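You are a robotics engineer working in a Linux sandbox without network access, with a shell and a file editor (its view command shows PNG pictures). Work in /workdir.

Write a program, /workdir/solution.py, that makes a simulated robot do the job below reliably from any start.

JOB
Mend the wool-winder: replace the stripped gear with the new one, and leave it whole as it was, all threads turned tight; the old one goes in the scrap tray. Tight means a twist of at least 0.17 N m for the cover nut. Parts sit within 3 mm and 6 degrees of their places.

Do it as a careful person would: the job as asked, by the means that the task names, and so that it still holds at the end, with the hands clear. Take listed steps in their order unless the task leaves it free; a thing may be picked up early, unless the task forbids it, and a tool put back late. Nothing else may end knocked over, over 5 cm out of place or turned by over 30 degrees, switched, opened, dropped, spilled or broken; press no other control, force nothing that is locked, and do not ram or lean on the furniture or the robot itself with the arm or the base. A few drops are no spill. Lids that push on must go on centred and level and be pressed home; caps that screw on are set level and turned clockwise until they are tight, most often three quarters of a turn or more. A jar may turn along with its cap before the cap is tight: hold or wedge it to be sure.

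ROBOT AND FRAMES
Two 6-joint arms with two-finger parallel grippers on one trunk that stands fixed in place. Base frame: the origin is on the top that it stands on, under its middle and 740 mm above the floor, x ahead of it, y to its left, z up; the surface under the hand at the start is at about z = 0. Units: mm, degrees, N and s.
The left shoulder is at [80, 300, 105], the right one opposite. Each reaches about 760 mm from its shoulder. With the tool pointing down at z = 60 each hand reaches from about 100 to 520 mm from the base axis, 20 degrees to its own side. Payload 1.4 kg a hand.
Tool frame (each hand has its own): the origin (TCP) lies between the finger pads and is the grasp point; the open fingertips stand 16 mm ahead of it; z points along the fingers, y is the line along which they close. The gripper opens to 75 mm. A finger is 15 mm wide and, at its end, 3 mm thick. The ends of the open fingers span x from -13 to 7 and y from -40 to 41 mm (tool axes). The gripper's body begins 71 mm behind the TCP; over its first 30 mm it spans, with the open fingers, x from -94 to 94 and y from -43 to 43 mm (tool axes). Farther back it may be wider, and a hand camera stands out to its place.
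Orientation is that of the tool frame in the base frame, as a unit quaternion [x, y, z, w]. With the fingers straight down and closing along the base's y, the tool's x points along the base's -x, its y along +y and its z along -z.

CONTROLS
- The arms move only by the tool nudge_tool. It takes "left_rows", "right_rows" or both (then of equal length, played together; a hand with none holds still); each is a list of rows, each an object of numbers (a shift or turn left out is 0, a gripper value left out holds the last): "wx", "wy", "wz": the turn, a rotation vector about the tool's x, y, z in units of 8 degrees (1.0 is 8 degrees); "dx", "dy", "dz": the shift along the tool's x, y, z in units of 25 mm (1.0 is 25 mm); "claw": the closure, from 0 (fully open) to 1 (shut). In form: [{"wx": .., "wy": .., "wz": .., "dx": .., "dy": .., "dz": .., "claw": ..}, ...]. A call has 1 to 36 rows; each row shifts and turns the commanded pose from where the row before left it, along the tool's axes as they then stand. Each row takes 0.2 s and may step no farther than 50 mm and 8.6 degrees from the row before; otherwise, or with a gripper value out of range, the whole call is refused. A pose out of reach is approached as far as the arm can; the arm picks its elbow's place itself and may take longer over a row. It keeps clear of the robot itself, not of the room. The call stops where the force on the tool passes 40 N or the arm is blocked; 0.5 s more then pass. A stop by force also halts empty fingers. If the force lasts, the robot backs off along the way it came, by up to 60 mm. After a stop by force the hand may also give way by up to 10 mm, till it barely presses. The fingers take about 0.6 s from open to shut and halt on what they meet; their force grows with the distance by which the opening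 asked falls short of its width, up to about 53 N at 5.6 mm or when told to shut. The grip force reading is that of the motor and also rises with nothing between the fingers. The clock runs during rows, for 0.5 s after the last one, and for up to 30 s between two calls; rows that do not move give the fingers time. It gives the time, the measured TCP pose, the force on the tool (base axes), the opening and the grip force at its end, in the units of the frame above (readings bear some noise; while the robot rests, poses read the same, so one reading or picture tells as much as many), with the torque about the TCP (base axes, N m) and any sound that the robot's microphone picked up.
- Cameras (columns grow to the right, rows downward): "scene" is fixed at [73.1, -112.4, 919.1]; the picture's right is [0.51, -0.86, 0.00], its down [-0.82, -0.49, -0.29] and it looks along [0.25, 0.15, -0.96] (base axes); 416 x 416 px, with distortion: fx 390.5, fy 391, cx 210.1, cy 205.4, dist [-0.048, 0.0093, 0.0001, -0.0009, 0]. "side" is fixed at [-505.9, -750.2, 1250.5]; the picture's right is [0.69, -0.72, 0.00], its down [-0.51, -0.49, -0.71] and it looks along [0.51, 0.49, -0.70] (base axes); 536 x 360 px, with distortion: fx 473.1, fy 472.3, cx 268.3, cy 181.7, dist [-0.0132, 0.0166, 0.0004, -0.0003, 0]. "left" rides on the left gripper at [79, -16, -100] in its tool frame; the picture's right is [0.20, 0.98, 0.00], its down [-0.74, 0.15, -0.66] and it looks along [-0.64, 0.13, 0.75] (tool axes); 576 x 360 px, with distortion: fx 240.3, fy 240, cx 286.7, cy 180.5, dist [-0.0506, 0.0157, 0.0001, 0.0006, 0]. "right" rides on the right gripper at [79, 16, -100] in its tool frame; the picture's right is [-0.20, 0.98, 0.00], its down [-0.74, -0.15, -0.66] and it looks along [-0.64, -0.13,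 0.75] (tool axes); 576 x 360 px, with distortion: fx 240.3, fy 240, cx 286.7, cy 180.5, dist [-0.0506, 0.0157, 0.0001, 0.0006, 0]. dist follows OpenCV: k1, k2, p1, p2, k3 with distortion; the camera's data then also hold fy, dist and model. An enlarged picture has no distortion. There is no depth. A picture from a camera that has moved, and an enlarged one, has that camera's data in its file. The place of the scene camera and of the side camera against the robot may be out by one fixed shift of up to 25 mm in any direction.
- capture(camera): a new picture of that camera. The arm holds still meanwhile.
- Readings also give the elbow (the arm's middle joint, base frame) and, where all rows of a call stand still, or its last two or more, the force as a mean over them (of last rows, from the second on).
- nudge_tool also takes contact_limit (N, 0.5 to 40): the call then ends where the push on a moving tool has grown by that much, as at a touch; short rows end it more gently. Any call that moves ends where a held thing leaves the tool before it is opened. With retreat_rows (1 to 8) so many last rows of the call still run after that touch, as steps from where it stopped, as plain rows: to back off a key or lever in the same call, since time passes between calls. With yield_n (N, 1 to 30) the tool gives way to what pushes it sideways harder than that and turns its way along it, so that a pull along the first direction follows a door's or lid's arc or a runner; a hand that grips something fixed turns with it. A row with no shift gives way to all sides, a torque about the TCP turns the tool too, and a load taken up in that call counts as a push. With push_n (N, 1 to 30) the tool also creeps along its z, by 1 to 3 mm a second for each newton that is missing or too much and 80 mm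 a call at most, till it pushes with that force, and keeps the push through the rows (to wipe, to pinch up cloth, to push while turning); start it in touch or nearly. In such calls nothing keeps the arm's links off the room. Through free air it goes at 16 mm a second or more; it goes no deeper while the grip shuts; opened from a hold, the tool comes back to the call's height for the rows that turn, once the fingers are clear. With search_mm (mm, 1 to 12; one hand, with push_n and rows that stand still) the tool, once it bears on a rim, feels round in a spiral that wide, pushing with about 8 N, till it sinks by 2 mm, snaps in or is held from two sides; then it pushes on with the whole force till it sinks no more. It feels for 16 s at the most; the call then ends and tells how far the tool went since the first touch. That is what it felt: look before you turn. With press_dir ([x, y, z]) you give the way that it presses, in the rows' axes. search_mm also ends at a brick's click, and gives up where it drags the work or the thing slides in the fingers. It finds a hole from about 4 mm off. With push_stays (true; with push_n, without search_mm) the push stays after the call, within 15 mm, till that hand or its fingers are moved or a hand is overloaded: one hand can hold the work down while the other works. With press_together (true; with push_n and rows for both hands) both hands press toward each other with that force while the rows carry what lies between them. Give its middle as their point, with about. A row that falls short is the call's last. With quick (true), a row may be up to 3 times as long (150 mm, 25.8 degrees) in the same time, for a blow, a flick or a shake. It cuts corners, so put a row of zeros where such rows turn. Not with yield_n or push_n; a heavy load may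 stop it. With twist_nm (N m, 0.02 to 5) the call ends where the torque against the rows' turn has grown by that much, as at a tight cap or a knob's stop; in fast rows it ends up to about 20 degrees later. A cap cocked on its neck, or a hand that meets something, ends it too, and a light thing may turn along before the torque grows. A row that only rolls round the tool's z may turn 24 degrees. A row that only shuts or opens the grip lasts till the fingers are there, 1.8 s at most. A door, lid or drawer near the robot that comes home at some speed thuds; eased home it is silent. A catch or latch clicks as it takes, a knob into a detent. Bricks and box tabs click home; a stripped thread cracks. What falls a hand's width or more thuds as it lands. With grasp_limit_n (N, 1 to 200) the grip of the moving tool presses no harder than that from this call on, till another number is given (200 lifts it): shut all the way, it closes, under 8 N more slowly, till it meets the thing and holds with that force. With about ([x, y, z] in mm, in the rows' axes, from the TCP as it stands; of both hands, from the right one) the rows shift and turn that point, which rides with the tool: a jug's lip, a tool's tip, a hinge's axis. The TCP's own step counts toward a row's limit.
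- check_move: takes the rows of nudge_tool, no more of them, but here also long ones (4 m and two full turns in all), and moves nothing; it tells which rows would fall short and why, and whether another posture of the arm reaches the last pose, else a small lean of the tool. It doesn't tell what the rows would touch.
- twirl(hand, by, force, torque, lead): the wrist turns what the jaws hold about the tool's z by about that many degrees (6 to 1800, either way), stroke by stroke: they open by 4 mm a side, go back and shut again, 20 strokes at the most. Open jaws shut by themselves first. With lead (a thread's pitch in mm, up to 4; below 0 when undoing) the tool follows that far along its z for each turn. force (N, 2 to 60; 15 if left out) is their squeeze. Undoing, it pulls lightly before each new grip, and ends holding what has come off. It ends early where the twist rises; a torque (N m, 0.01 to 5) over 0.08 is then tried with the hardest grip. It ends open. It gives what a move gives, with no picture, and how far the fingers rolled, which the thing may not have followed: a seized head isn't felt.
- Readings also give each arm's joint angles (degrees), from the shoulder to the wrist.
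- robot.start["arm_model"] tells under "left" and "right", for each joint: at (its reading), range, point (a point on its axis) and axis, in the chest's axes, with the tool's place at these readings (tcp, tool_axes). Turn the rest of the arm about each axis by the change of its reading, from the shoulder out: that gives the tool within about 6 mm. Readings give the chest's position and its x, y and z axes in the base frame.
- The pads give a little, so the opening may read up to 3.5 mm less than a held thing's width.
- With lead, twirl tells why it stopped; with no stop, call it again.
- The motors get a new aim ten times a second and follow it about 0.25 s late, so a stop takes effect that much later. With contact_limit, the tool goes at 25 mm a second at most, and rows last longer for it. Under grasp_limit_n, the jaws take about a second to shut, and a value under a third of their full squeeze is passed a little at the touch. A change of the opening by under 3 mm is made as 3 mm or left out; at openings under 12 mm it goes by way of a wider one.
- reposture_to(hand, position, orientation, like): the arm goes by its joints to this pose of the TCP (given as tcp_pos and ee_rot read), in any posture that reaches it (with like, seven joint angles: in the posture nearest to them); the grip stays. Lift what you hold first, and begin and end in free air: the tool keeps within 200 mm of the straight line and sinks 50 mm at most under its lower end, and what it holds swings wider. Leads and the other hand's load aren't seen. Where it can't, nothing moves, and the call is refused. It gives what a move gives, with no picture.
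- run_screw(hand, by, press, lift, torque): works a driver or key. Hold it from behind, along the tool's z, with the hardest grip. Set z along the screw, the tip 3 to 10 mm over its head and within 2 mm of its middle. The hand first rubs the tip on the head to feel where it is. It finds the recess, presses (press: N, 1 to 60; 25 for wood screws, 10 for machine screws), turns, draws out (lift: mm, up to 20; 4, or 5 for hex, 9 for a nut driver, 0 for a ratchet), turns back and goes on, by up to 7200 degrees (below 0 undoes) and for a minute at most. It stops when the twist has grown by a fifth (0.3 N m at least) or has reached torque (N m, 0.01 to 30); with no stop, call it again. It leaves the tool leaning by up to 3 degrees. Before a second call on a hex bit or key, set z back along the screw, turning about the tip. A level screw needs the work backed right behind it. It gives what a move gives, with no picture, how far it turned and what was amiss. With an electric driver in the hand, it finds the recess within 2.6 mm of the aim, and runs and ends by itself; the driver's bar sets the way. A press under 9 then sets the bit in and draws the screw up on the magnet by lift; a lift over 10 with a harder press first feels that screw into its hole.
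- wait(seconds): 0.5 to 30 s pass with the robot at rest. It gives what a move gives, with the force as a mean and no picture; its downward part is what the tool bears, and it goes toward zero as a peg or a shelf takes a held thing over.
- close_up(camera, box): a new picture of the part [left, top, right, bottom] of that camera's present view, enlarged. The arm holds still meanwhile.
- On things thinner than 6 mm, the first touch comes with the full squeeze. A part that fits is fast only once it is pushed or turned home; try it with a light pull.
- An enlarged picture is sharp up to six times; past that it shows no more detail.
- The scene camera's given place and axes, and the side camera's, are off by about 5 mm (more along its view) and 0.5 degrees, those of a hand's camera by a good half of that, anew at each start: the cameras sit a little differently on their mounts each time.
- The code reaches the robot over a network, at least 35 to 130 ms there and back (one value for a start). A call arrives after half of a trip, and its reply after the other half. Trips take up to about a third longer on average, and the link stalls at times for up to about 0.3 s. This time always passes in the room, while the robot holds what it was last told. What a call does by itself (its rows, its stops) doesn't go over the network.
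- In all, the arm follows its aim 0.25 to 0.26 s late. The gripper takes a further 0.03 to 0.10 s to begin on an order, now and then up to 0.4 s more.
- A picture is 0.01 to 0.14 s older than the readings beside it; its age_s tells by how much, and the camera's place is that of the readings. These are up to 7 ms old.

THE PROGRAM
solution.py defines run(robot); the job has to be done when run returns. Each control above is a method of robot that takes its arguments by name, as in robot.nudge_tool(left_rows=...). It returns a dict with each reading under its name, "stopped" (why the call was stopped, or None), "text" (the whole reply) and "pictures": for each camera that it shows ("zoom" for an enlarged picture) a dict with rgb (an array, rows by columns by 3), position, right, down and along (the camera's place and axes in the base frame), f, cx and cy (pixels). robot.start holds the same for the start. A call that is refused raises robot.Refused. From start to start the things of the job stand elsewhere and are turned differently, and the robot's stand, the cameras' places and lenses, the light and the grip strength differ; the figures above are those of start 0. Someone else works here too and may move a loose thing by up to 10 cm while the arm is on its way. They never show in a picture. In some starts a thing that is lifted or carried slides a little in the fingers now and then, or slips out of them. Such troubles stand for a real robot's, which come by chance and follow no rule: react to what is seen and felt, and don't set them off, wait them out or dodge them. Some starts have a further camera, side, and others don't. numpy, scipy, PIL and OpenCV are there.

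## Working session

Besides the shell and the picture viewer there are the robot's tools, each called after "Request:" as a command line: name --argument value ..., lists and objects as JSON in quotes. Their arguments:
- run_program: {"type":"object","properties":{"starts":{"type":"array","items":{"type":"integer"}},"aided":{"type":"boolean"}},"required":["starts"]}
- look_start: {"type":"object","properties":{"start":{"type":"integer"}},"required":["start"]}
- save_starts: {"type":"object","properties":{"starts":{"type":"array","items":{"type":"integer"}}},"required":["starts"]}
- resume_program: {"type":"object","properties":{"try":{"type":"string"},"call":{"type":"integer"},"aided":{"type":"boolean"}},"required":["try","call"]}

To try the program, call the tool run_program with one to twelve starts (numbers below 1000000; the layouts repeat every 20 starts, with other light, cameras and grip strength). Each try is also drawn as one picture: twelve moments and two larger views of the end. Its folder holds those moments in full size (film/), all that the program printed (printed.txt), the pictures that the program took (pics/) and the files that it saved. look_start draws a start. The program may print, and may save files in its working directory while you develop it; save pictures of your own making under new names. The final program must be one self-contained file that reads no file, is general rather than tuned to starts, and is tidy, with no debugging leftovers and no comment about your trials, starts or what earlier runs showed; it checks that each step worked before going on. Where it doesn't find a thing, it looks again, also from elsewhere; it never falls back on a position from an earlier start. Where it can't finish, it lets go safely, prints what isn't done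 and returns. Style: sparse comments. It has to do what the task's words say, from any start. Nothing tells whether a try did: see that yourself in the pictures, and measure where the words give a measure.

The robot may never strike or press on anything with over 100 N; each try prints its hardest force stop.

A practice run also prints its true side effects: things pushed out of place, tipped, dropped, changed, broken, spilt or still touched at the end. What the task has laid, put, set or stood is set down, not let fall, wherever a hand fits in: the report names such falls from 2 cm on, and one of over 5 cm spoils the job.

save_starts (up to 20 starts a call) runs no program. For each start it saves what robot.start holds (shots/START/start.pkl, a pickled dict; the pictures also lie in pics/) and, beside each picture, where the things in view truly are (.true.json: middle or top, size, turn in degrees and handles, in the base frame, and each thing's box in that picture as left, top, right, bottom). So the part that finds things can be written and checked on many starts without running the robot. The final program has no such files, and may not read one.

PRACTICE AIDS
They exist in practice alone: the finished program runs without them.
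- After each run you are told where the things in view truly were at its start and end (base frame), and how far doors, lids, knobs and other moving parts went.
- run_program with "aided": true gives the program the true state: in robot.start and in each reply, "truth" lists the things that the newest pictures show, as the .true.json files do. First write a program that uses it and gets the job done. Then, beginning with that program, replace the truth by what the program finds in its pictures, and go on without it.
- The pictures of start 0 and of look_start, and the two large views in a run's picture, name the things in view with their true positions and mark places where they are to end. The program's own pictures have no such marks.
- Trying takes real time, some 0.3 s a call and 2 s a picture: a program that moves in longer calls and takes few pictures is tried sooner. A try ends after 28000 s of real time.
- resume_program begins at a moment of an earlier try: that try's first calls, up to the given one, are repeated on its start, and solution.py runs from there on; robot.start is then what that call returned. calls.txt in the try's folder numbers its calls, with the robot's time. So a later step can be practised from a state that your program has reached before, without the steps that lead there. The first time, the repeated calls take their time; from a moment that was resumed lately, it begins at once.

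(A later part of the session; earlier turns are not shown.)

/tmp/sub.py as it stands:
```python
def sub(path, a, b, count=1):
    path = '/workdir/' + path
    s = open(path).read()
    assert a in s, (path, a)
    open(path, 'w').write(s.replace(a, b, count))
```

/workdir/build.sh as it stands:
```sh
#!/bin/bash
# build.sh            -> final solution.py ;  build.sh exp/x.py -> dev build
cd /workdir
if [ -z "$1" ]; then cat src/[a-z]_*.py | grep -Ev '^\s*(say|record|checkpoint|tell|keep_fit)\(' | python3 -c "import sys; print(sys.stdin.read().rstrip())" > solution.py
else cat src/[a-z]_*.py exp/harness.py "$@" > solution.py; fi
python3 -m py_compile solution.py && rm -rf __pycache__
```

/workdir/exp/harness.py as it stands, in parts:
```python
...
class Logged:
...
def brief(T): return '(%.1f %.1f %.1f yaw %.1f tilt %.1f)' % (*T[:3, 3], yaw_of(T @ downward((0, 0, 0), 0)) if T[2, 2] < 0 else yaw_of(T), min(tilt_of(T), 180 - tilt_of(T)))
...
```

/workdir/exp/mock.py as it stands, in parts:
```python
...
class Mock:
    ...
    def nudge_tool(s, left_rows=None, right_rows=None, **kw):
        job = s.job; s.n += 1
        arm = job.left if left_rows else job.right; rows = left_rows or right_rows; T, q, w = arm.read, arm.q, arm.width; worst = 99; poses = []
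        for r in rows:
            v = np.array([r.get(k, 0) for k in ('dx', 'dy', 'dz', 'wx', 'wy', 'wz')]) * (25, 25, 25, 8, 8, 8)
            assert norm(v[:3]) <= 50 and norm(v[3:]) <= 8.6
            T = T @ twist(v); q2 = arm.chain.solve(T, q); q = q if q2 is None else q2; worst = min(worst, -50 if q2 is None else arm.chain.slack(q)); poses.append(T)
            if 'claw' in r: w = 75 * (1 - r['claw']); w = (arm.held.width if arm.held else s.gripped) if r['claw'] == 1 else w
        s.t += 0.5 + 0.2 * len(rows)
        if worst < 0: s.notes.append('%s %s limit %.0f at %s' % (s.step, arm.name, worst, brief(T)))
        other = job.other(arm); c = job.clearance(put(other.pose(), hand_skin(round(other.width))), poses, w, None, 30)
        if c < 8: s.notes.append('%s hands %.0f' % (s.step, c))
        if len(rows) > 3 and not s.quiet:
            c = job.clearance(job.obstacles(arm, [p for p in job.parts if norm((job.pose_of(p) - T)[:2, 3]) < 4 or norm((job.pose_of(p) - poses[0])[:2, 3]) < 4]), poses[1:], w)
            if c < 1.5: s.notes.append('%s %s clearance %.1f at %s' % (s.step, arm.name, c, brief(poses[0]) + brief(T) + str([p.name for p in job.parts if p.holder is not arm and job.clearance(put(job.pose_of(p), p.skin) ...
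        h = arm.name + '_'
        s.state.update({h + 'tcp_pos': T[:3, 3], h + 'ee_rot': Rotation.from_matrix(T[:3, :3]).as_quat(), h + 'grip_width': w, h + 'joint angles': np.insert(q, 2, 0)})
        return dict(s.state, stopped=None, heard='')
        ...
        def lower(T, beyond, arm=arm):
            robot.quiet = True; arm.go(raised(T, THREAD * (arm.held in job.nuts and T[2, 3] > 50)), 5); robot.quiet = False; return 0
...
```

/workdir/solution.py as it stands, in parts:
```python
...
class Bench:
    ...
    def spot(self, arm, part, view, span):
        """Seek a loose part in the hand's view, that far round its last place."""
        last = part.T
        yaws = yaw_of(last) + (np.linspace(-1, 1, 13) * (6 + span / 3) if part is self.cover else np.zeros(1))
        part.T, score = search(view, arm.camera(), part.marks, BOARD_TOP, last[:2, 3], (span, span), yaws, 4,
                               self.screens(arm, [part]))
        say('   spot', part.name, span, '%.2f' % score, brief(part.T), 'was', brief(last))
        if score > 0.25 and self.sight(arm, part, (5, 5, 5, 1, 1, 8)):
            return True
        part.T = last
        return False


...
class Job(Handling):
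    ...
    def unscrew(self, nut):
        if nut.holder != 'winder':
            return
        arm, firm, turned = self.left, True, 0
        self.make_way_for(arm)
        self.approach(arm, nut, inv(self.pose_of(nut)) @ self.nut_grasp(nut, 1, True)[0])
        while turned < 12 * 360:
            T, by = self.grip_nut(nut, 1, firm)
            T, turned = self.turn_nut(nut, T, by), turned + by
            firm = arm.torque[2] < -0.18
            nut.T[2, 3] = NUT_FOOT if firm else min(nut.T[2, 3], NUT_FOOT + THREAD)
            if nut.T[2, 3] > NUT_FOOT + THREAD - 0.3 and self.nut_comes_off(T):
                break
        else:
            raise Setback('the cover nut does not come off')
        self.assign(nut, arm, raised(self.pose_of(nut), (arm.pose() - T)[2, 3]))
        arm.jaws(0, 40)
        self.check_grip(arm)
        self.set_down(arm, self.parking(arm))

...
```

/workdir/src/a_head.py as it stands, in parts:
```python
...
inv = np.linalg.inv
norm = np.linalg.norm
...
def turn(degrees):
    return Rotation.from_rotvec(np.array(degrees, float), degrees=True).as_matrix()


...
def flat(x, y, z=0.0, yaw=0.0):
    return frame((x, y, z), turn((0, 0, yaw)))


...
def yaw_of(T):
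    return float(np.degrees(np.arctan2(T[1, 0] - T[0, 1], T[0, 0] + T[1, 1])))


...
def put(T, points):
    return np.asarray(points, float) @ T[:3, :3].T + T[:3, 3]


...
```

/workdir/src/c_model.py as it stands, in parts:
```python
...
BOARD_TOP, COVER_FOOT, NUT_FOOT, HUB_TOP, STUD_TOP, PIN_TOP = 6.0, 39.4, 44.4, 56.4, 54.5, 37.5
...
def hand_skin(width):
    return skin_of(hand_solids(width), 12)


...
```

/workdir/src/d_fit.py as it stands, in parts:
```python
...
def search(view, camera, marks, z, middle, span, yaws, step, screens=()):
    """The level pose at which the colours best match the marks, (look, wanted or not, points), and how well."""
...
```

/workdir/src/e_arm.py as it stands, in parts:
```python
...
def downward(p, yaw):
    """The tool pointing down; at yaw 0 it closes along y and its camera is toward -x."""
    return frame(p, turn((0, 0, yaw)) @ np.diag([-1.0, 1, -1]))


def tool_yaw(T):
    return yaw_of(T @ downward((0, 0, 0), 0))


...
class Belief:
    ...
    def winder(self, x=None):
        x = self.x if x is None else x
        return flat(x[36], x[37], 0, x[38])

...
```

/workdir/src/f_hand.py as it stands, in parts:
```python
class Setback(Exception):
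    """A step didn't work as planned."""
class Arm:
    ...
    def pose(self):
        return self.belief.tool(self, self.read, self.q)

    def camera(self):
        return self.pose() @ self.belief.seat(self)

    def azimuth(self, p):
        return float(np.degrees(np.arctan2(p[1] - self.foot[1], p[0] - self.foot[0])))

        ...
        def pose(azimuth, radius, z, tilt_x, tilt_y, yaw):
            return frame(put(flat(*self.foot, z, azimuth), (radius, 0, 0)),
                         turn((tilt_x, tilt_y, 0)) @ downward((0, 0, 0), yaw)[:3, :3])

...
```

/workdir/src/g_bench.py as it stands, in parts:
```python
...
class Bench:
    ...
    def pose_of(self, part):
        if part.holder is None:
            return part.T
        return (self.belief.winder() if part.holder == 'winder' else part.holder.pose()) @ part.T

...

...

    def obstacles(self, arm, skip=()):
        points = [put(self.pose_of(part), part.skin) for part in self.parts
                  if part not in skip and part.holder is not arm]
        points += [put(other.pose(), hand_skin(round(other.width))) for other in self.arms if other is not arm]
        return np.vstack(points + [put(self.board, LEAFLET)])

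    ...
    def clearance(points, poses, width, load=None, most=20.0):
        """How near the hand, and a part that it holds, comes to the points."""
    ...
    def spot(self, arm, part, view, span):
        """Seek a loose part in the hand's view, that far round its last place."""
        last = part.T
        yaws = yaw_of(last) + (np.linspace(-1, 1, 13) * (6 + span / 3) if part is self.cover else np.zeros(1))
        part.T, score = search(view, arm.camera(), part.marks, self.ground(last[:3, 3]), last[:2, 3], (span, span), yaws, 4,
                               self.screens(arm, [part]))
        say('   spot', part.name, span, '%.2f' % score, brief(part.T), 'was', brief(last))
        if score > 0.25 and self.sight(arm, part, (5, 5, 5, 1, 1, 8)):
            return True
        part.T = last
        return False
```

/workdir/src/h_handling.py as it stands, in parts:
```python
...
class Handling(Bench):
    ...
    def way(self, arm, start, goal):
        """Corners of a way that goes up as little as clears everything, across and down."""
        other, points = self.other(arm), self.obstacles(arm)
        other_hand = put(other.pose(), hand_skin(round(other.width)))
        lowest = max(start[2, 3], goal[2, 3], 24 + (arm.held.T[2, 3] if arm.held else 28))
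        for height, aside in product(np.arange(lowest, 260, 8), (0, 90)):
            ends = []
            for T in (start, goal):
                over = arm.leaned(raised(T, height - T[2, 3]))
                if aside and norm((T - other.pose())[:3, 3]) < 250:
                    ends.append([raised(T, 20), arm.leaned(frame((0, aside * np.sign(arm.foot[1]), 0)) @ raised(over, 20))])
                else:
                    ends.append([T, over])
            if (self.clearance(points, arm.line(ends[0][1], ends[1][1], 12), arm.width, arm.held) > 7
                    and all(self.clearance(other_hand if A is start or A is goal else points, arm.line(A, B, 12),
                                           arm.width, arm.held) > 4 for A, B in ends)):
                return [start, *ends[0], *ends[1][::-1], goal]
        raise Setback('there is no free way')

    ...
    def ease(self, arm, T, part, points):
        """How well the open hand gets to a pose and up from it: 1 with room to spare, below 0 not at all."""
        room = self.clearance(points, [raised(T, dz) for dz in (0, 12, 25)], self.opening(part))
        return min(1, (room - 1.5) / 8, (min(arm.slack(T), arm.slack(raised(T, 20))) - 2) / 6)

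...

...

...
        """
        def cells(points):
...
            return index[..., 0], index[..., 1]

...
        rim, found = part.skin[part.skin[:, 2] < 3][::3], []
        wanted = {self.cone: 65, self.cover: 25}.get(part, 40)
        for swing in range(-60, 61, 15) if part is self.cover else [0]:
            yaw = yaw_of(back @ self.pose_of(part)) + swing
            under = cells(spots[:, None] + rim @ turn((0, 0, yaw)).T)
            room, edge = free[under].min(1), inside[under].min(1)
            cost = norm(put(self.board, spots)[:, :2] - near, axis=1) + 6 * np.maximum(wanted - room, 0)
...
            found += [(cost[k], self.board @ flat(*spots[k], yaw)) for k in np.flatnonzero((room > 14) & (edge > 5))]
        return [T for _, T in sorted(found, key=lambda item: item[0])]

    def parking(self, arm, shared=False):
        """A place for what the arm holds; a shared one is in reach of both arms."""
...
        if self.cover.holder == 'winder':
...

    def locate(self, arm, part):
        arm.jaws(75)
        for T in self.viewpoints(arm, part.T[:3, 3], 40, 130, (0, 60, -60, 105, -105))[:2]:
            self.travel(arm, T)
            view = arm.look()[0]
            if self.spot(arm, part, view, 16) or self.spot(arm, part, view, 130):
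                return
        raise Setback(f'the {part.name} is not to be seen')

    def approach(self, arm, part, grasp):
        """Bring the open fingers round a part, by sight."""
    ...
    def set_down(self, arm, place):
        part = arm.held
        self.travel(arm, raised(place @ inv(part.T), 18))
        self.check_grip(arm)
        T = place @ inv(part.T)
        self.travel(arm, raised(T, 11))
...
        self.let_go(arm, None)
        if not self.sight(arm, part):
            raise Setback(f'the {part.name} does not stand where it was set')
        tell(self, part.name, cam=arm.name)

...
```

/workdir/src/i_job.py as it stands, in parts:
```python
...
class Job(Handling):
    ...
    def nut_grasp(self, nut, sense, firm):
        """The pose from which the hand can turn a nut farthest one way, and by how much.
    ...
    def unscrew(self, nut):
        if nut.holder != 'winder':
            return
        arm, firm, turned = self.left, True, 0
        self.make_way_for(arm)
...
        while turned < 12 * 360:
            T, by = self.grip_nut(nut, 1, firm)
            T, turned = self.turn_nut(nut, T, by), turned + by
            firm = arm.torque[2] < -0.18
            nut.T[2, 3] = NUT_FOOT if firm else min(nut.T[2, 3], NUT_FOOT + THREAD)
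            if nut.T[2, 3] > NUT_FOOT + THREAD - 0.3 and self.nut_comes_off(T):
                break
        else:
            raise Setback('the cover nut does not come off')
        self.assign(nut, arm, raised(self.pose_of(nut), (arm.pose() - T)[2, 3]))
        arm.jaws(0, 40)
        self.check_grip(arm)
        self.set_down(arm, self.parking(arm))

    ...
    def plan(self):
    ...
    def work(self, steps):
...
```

```bash
cd /workdir; python3 - <<'E'
exec(open('/tmp/sub.py').read())
s = open('src/h_handling.py').read()
a = s.index("    def free_places(self"); b = s.index("    def locate(self")
s = s[:a] + '''    def free_places(self, part, near, more=(), users=()):
        """Poses where the part stands clear of all else and in the users' reach, the handiest first.

        They lie on the board; the dark parts may also stand on the table just beyond its left end.
        """
        def cells(points):
            index = np.clip(np.round(points[..., 1::-1] / 4 + (37, 130)), 0, (74, 225)).astype(int)
            return index[..., 0], index[..., 1]

        back, surface, empty = inv(self.board), np.zeros((75, 226), np.uint8), np.ones((75, 226), np.uint8)
        surface[4:-4, 39:-4] = 1
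        surface[4:-4, 1:35] = part is self.wheel or part in self.nuts
        for other, T in [(other, self.pose_of(other)) for other in self.parts if other is not part] + list(more):
            empty[cells(put(back @ T, other.skin))] = 0
        inside, free = (4 * cv2.distanceTransform(area, cv2.DIST_L2, 5) for area in (surface, empty))
        spots = np.array([(x, y, -BOARD_TOP * (x < -370)) for x in range(-504, 361, 12) for y in range(-132, 133, 12)])
        for user in users:
            spots = spots[np.abs(norm(put(self.board, spots)[:, :2] - user.foot, axis=1) - 300) < 130]
        rim, found = part.skin[part.skin[:, 2] < 3][::3], []
        wanted = {self.cone: 65, self.cover: 25}.get(part, 40)
        for swing in range(-60, 61, 15) if part is self.cover else [0]:
            yaw = yaw_of(back @ self.pose_of(part)) + swing
            under = cells(spots[:, None] + rim @ turn((0, 0, yaw)).T)
            room, edge = free[under].min(1), inside[under].min(1)
            cost = norm(put(self.board, spots)[:, :2] - near, axis=1) + 6 * np.maximum(wanted - room, 0)
            cost += 4 * np.maximum(25 - edge, 0) - 10 * spots[:, 2]
            found += [(cost[k], self.board @ flat(*spots[k], yaw)) for k in np.flatnonzero((room > 14) & (edge > 5))]
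        return [T for _, T in sorted(found, key=lambda item: item[0])]

    def parking(self, arm, shared=False):
        """A place for what the arm holds; a shared one is in reach of both arms."""
        part, kept = arm.held, []
        if not shared and self.new.holder != 'winder':
            kept += [(self.wheel, T) for T in self.free_places(self.new, (250, -40), (), self.arms)[:1]]
        if self.cover.holder == 'winder':
            kept += [(self.cover, T) for T in self.free_places(self.cover, self.belief.winder()[:2, 3], kept, [arm])[:1]]
        for more in (kept, []):
            points, best = np.vstack([self.obstacles(arm)] + [put(T, other.skin) for other, T in more]), (0, None)
            for rank, T in enumerate(self.free_places(part, self.pose_of(part)[:2, 3], more, self.arms if shared else [arm])):
                for roll in (0, 70, -70) if part.period < 360 else (None,):
                    if roll is not None:
                        T = T @ flat(0, 0, 0, arm.azimuth(T[:3, 3]) + roll - tool_yaw(T @ inv(part.T)))
                    best = max(best, (self.ease(arm, T @ inv(part.T), part, points), T), key=lambda item: item[0])
                    if best[0] > max(0, 0.999 - rank / 150):
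                        return best[1]
            if best[0] > 0:
                return best[1]
        raise Setback(f'there is no room for the {part.name}')

''' + s[b:]
open('src/h_handling.py', 'w').write(s)
sub('src/h_handling.py', """        if arm.lower(T, 14) > 9:
            raise Setback(f'something lies under the {part.name}')""", """        if not -11 < arm.lower(T, 14) < 9:
            raise Setback(f'the {part.name} does not come to stand at its place')""")
sub('src/i_job.py', """        self.approach(arm, nut, inv(self.pose_of(nut)) @ self.nut_grasp(nut, 1, True)[0])
""", """        T, by = self.nut_grasp(nut, 1, True)
        self.approach(arm, nut, inv(self.pose_of(nut)) @ downward(T[:3, 3], tool_yaw(T) + by / 2))
""")
sub('src/g_bench.py', "part.T, score = search(view, arm.camera(), part.marks, BOARD_TOP, last[:2, 3]", "part.T, score = search(view, arm.camera(), part.marks, self.ground(last[:3, 3]), last[:2, 3]")
sub('src/g_bench.py', "    def obstacles(self", "    def ground(self, point):\n        return BOARD_TOP * bool((np.abs(put(inv(self.board), point)[:2]) < (375, 145)).all())\n\n    def obstacles(self")
sub('exp/mock.py', "(s.step, arm.name, c, brief(poses[0]) + brief(T)))", "(s.step, arm.name, c, brief(poses[0]) + brief(T) + str([p.name for p in job.parts if p.holder is not arm and job.clearance(put(job.pose_of(p), p.skin), poses[1:], w) < 1.5])))")
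E
cat > /tmp/dry.sh <<'E'
cd /workdir; export OMP_NUM_THREADS=1; python3 exp/mock.py $1 > /tmp/m1.txt 2>&1 & python3 exp/mock.py $2 > /tmp/m2.txt 2>&1; wait; cat /tmp/m1.txt /tmp/m2.txt | cut -c1-200
E
bash /tmp/dry.sh "0 1 2 3 4 5 6 7 8 9" "10 11 12 13 14 15 16 17 18 19"
```

```text
0 calls 387 t 1002 cpu 26 cone(370,372) wheel(250,338) nut(393,288) nut(416,215) cover(270,98) gear(232,-22) gear(373,-235)
1 calls 374 t 979 cpu 29 cone(230,354) wheel(327,413) nut(398,363) nut(213,55) cover(346,124) gear(355,-8) gear(363,-159)
2 calls 387 t 1005 cpu 28 cone(225,196) wheel(407,276) nut(323,290) nut(212,124) cover(366,13) gear(269,-69) gear(196,-122)
3 calls 387 t 991 cpu 26 cone(231,314) wheel(374,285) nut(301,275) nut(209,26) cover(380,116) gear(199,99) gear(237,-188)
4 calls 387 t 976 cpu 26 cone(241,287) wheel(214,34) nut(187,117) nut(195,-99) cover(339,231) gear(241,-49) gear(161,-187)
5 calls 410 t 987 cpu 30 cone(258,342) wheel(330,366) nut(234,282) nut(174,18) cover(318,174) gear(174,78) gear(330,-229)
6 calls 387 t 979 cpu 29 cone(379,326) wheel(235,326) nut(223,242) nut(223,38) cover(343,194) gear(259,-34) gear(377,-281)
7 calls 387 t 989 cpu 29 cone(206,196) wheel(234,306) nut(361,207) nut(313,35) cover(331,121) gear(341,-23) gear(204,-367)
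8 calls 374 t 966 cpu 30 cone(243,321) wheel(212,56) nut(210,140) nut(209,200) cover(352,275) gear(237,-27) gear(371,-249)
9 calls 387 t 1004 cpu 40 cone(360,12) wheel(376,468) nut(253,388) nut(277,39) cover(368,228) gear(227,-19) gear(166,-118)
10 calls 387 t 990 cpu 31 cone(207,63) wheel(230,375) nut(239,290) nut(277,25) cover(345,239) gear(216,-21) gear(354,-224)
11 calls 387 t 992 cpu 25 cone(228,270) wheel(321,403) nut(383,320) nut(205,197) cover(352,44) gear(221,-18) gear(324,-255)
12 calls 374 t 984 cpu 31 cone(232,386) wheel(328,388) nut(257,327) nut(334,4) cover(247,182) gear(250,14) gear(352,-218)
13 calls 374 t 985 cpu 29 cone(353,13) wheel(364,363) nut(292,370) nut(255,30) cover(315,203) gear(260,-41) gear(373,-257)
14 calls 183 t 482 cpu 14 cone(262,136) wheel(322,340) nut(202,88) nut(202,-104) cover(346,-20)
     take the stripped gear out SETBACK there is no room for the stripped gear
15 calls 387 t 996 cpu 33 cone(355,-5) wheel(201,396) nut(363,296) nut(379,213) cover(308,197) gear(271,-21) gear(371,-324)
16 calls 374 t 972 cpu 30 cone(260,344) wheel(346,327) nut(377,246) nut(394,187) cover(232,112) gear(294,-51) gear(247,-243)
17 calls 374 t 982 cpu 30 cone(205,201) wheel(286,347) nut(397,229) nut(194,129) cover(352,24) gear(246,-86) gear(310,-340)
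18 calls 374 t 981 cpu 29 cone(204,395) wheel(335,402) nut(375,332) nut(378,56) cover(260,242) gear(345,-18) gear(225,-170)
19 calls 563 t 1121 cpu 34 cone(361,248) wheel(264,258) nut(422,189) nut(424,81) cover(256,78) gear(235,-90) gear(172,7)
     undo a cover nut left limit -1 at (328.0 -46.9 70.4 yaw -168.3 tilt 0.0)
     undo a cover nut left limit -0 at (328.0 -46.9 83.8 yaw -96.3 tilt 0.0)
```

```bash
cd /workdir && python3 - <<'E'
exec(open('/tmp/sub.py').read())
s = open('src/h_handling.py').read()
a = s.index("    def parking(self"); b = s.index("    def locate(self")
s = s[:a] + '''    def roomy_place(self, part, near, users, kept):
        """The handiest free place at which each user's hand has room, or None."""
        points = [np.vstack([self.obstacles(arm, [part], False)] + [put(T, other.skin) for other, T in kept])
                  for arm in users]

        def handiest(arm, around, T):
            grasp = inv(part.T) if part.holder is arm else downward((0, 0, part.grip), 90)
            turns = [arm.azimuth(T[:3, 3]) + roll - tool_yaw(T @ grasp) for roll in (0, 70, -70)]
            options = [T @ flat(0, 0, 0, yaw) for yaw in turns] if part.period < 360 else [T]
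            return max(((self.ease(arm, P @ grasp, part, around), P) for P in options), key=lambda item: item[0])

        best, best_ease = None, 0
        for rank, T in enumerate(self.free_places(part, near, kept, users)):
            found = [handiest(arm, around, T) for arm, around in zip(users, points)]
            if min(ease for ease, _ in found) > best_ease:
                best, best_ease = found[0][1], min(ease for ease, _ in found)
            if best_ease > max(0, 0.999 - rank / 100):
                break
        return best

    def parking(self, arm, shared=False):
        """A place for what the arm holds that leaves room for the cover and for passing the gears between the arms."""
        part, kept = arm.held, []
        if not shared and self.new.holder != 'winder':
            kept = [(self.wheel, self.roomy_place(self.new, (250, -40), self.arms, []))]
        kept = [item for item in kept if item[1] is not None]
        if self.cover.holder == 'winder':
            kept += [(self.cover, T) for T in self.free_places(self.cover, self.belief.winder()[:2, 3], kept, [arm])[:1]]
        for count in range(len(kept), -1, -1):
            place = self.roomy_place(part, self.pose_of(part)[:2, 3], [arm] + [self.other(arm)] * shared, kept[:count])
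            if place is not None:
                return place
        raise Setback(f'there is no room for the {part.name}')

''' + s[b:]
open('src/h_handling.py', 'w').write(s)
sub('src/g_bench.py', "def obstacles(self, arm, skip=()):", "def obstacles(self, arm, skip=(), other_hand=True):")
sub('src/g_bench.py', "        points += [put(other.pose(), hand_skin(round(other.width))) for other in self.arms if other is not arm]\n",
 "        points += [self.other(arm).skin()] * other_hand\n")
sub('src/f_hand.py', "    def azimuth(self, p):", "    def skin(self):\n        return put(self.pose(), hand_skin(round(self.width)))\n\n    def azimuth(self, p):")
sub('src/h_handling.py', "        other_hand = put(other.pose(), hand_skin(round(other.width)))\n", "")
sub('src/h_handling.py', "self.clearance(other_hand if A", "self.clearance(other.skin() if A")
E
bash /tmp/dry.sh "0 1 2 3 4 5 6 7 8 9" "10 11 12 13 14 15 16 17 18 19"
```

```text
0 calls 387 t 1001 cpu 31 cone(370,372) wheel(250,338) nut(393,288) nut(416,215) cover(269,86) gear(231,-34) gear(373,-235)
1 calls 374 t 978 cpu 30 cone(230,354) wheel(327,413) nut(398,363) nut(213,55) cover(346,124) gear(355,-8) gear(363,-159)
2 calls 387 t 1001 cpu 31 cone(225,196) wheel(239,279) nut(323,290) nut(269,-69) cover(393,181) gear(366,1) gear(196,-122)
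3 calls 387 t 992 cpu 34 cone(231,314) wheel(374,285) nut(301,275) nut(209,26) cover(380,116) gear(199,99) gear(237,-188)
4 calls 387 t 976 cpu 34 cone(241,287) wheel(214,34) nut(187,117) nut(195,-99) cover(339,231) gear(241,-49) gear(161,-187)
5 calls 410 t 987 cpu 32 cone(258,342) wheel(330,366) nut(234,282) nut(174,18) cover(318,174) gear(174,78) gear(330,-229)
6 calls 387 t 979 cpu 38 cone(379,326) wheel(235,326) nut(223,242) nut(223,38) cover(343,194) gear(259,-34) gear(377,-281)
7 calls 387 t 989 cpu 37 cone(206,196) wheel(234,306) nut(361,207) nut(313,35) cover(331,121) gear(341,-23) gear(204,-367)
8 calls 374 t 966 cpu 37 cone(243,321) wheel(212,56) nut(210,140) nut(209,200) cover(352,275) gear(237,-27) gear(371,-249)
9 calls 387 t 1005 cpu 40 cone(360,12) wheel(364,468) nut(253,388) nut(277,39) cover(368,228) gear(227,-19) gear(166,-118)
10 calls 387 t 990 cpu 31 cone(207,63) wheel(230,375) nut(239,290) nut(277,25) cover(345,239) gear(216,-21) gear(354,-224)
11 calls 387 t 992 cpu 29 cone(228,270) wheel(321,403) nut(383,320) nut(205,197) cover(352,44) gear(221,-18) gear(324,-255)
12 calls 374 t 984 cpu 31 cone(232,386) wheel(328,388) nut(257,327) nut(334,4) cover(247,182) gear(250,14) gear(352,-218)
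13 calls 374 t 985 cpu 38 cone(353,13) wheel(364,363) nut(292,370) nut(255,30) cover(315,203) gear(260,-41) gear(373,-257)
14 calls 183 t 482 cpu 17 cone(262,136) wheel(322,340) nut(202,88) nut(202,-104) cover(346,-20)
     take the stripped gear out SETBACK there is no room for the stripped gear
15 calls 387 t 995 cpu 31 cone(355,-5) wheel(201,396) nut(363,296) nut(379,213) cover(308,197) gear(236,-35) gear(371,-324)
16 calls 374 t 972 cpu 35 cone(260,344) wheel(346,327) nut(377,246) nut(394,187) cover(232,112) gear(294,-51) gear(247,-243)
17 calls 374 t 979 cpu 40 cone(205,201) wheel(286,347) nut(397,229) nut(194,129) cover(352,24) gear(246,-86) gear(310,-340)
18 calls 374 t 981 cpu 37 cone(204,395) wheel(335,402) nut(375,332) nut(378,56) cover(260,242) gear(345,-18) gear(225,-170)
19 calls 563 t 1121 cpu 44 cone(361,248) wheel(264,258) nut(422,189) nut(424,81) cover(256,78) gear(235,-90) gear(172,7)
     undo a cover nut left limit -1 at (328.0 -46.9 70.4 yaw -168.3 tilt 0.0)
     undo a cover nut left limit -0 at (328.0 -46.9 83.8 yaw -96.3 tilt 0.0)
```

```bash
cd /workdir && python3 - <<'E'
exec(open('/tmp/sub.py').read())
sub('src/h_handling.py', """        if not shared and self.new.holder != 'winder':
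            kept = [(self.wheel, self.roomy_place(self.new, (250, -40), self.arms, []))]
        kept = [item for item in kept if item[1] is not None]
        if self.cover.holder == 'winder':
            kept += [(self.cover, T) for T in self.free_places(self.cover, self.belief.winder()[:2, 3], kept, [arm])[:1]]
""", """        if not shared and self.new.holder != 'winder':
            place = self.roomy_place(self.new, (250, -40), self.arms, kept)
            kept += [(self.wheel, place)] * (place is not None)
        if self.cover.holder == self.old.holder == 'winder':
            place = self.roomy_place(self.cover, self.belief.winder()[:2, 3], [self.left], kept)
            kept += [(self.cover, place)] * (place is not None)
""")
sub('src/h_handling.py', "They lie on the board; the dark parts may also stand on the table just beyond its left end.", "They lie on the board or, for the parts that show up on wood, on the table just beyond its left end.")
sub('src/h_handling.py', "part is self.wheel or part in self.nuts", "part in (self.wheel, self.cover, *self.nuts)")
sub('src/h_handling.py', "range(-60, 61, 15) if part is self.cover", "range(-90, 91, 15) if part is self.cover")
sub('src/h_handling.py', "- 10 * spots[:, 2]", "- spots[:, 2] * (40 if part is self.cover else 10) + abs(swing) / 3")
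E
bash /tmp/dry.sh "14 7 8 2 4" "19 13 17 5 10"
```

```text
14 calls 395 t 999 cpu 38 cone(262,148) wheel(310,220) nut(394,196) nut(202,-104) cover(346,-20) gear(202,88) gear(223,-379)
7 calls 387 t 989 cpu 36 cone(206,196) wheel(234,306) nut(361,207) nut(313,35) cover(331,121) gear(341,-23) gear(204,-367)
8 calls 374 t 975 cpu 32 cone(231,321) wheel(212,56) nut(210,140) nut(403,120) cover(352,275) gear(237,-27) gear(371,-249)
2 calls 387 t 1004 cpu 33 cone(379,73) wheel(405,157) nut(226,220) nut(269,-69) cover(335,278) gear(366,1) gear(196,-122)
4 calls 387 t 977 cpu 33 cone(201,46) wheel(230,263) nut(187,129) nut(404,89) cover(339,231) gear(240,-37) gear(161,-187)
19 calls 563 t 1121 cpu 38 cone(361,248) wheel(264,258) nut(422,189) nut(424,81) cover(256,78) gear(235,-90) gear(172,7)
     undo a cover nut left limit -1 at (328.0 -46.9 70.4 yaw -168.3 tilt 0.0)
     undo a cover nut left limit -0 at (328.0 -46.9 83.8 yaw -96.3 tilt 0.0)
13 calls 374 t 985 cpu 34 cone(353,13) wheel(364,363) nut(292,370) nut(255,30) cover(315,203) gear(260,-41) gear(373,-257)
17 calls 374 t 979 cpu 30 cone(205,201) wheel(397,181) nut(384,252) nut(194,129) cover(352,24) gear(246,-86) gear(310,-340)
5 calls 410 t 986 cpu 29 cone(234,378) wheel(330,366) nut(234,282) nut(174,18) cover(318,210) gear(174,78) gear(330,-229)
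10 calls 387 t 990 cpu 35 cone(207,63) wheel(230,375) nut(239,290) nut(277,25) cover(345,239) gear(216,-21) gear(354,-224)
```

```bash
cd /workdir && cat > exp/full.py <<'E'

def run(robot):
    job = Job(Logged(robot))
    job.work(job.plan())
E
./build.sh exp/full.py
```

```text
(no output)
```

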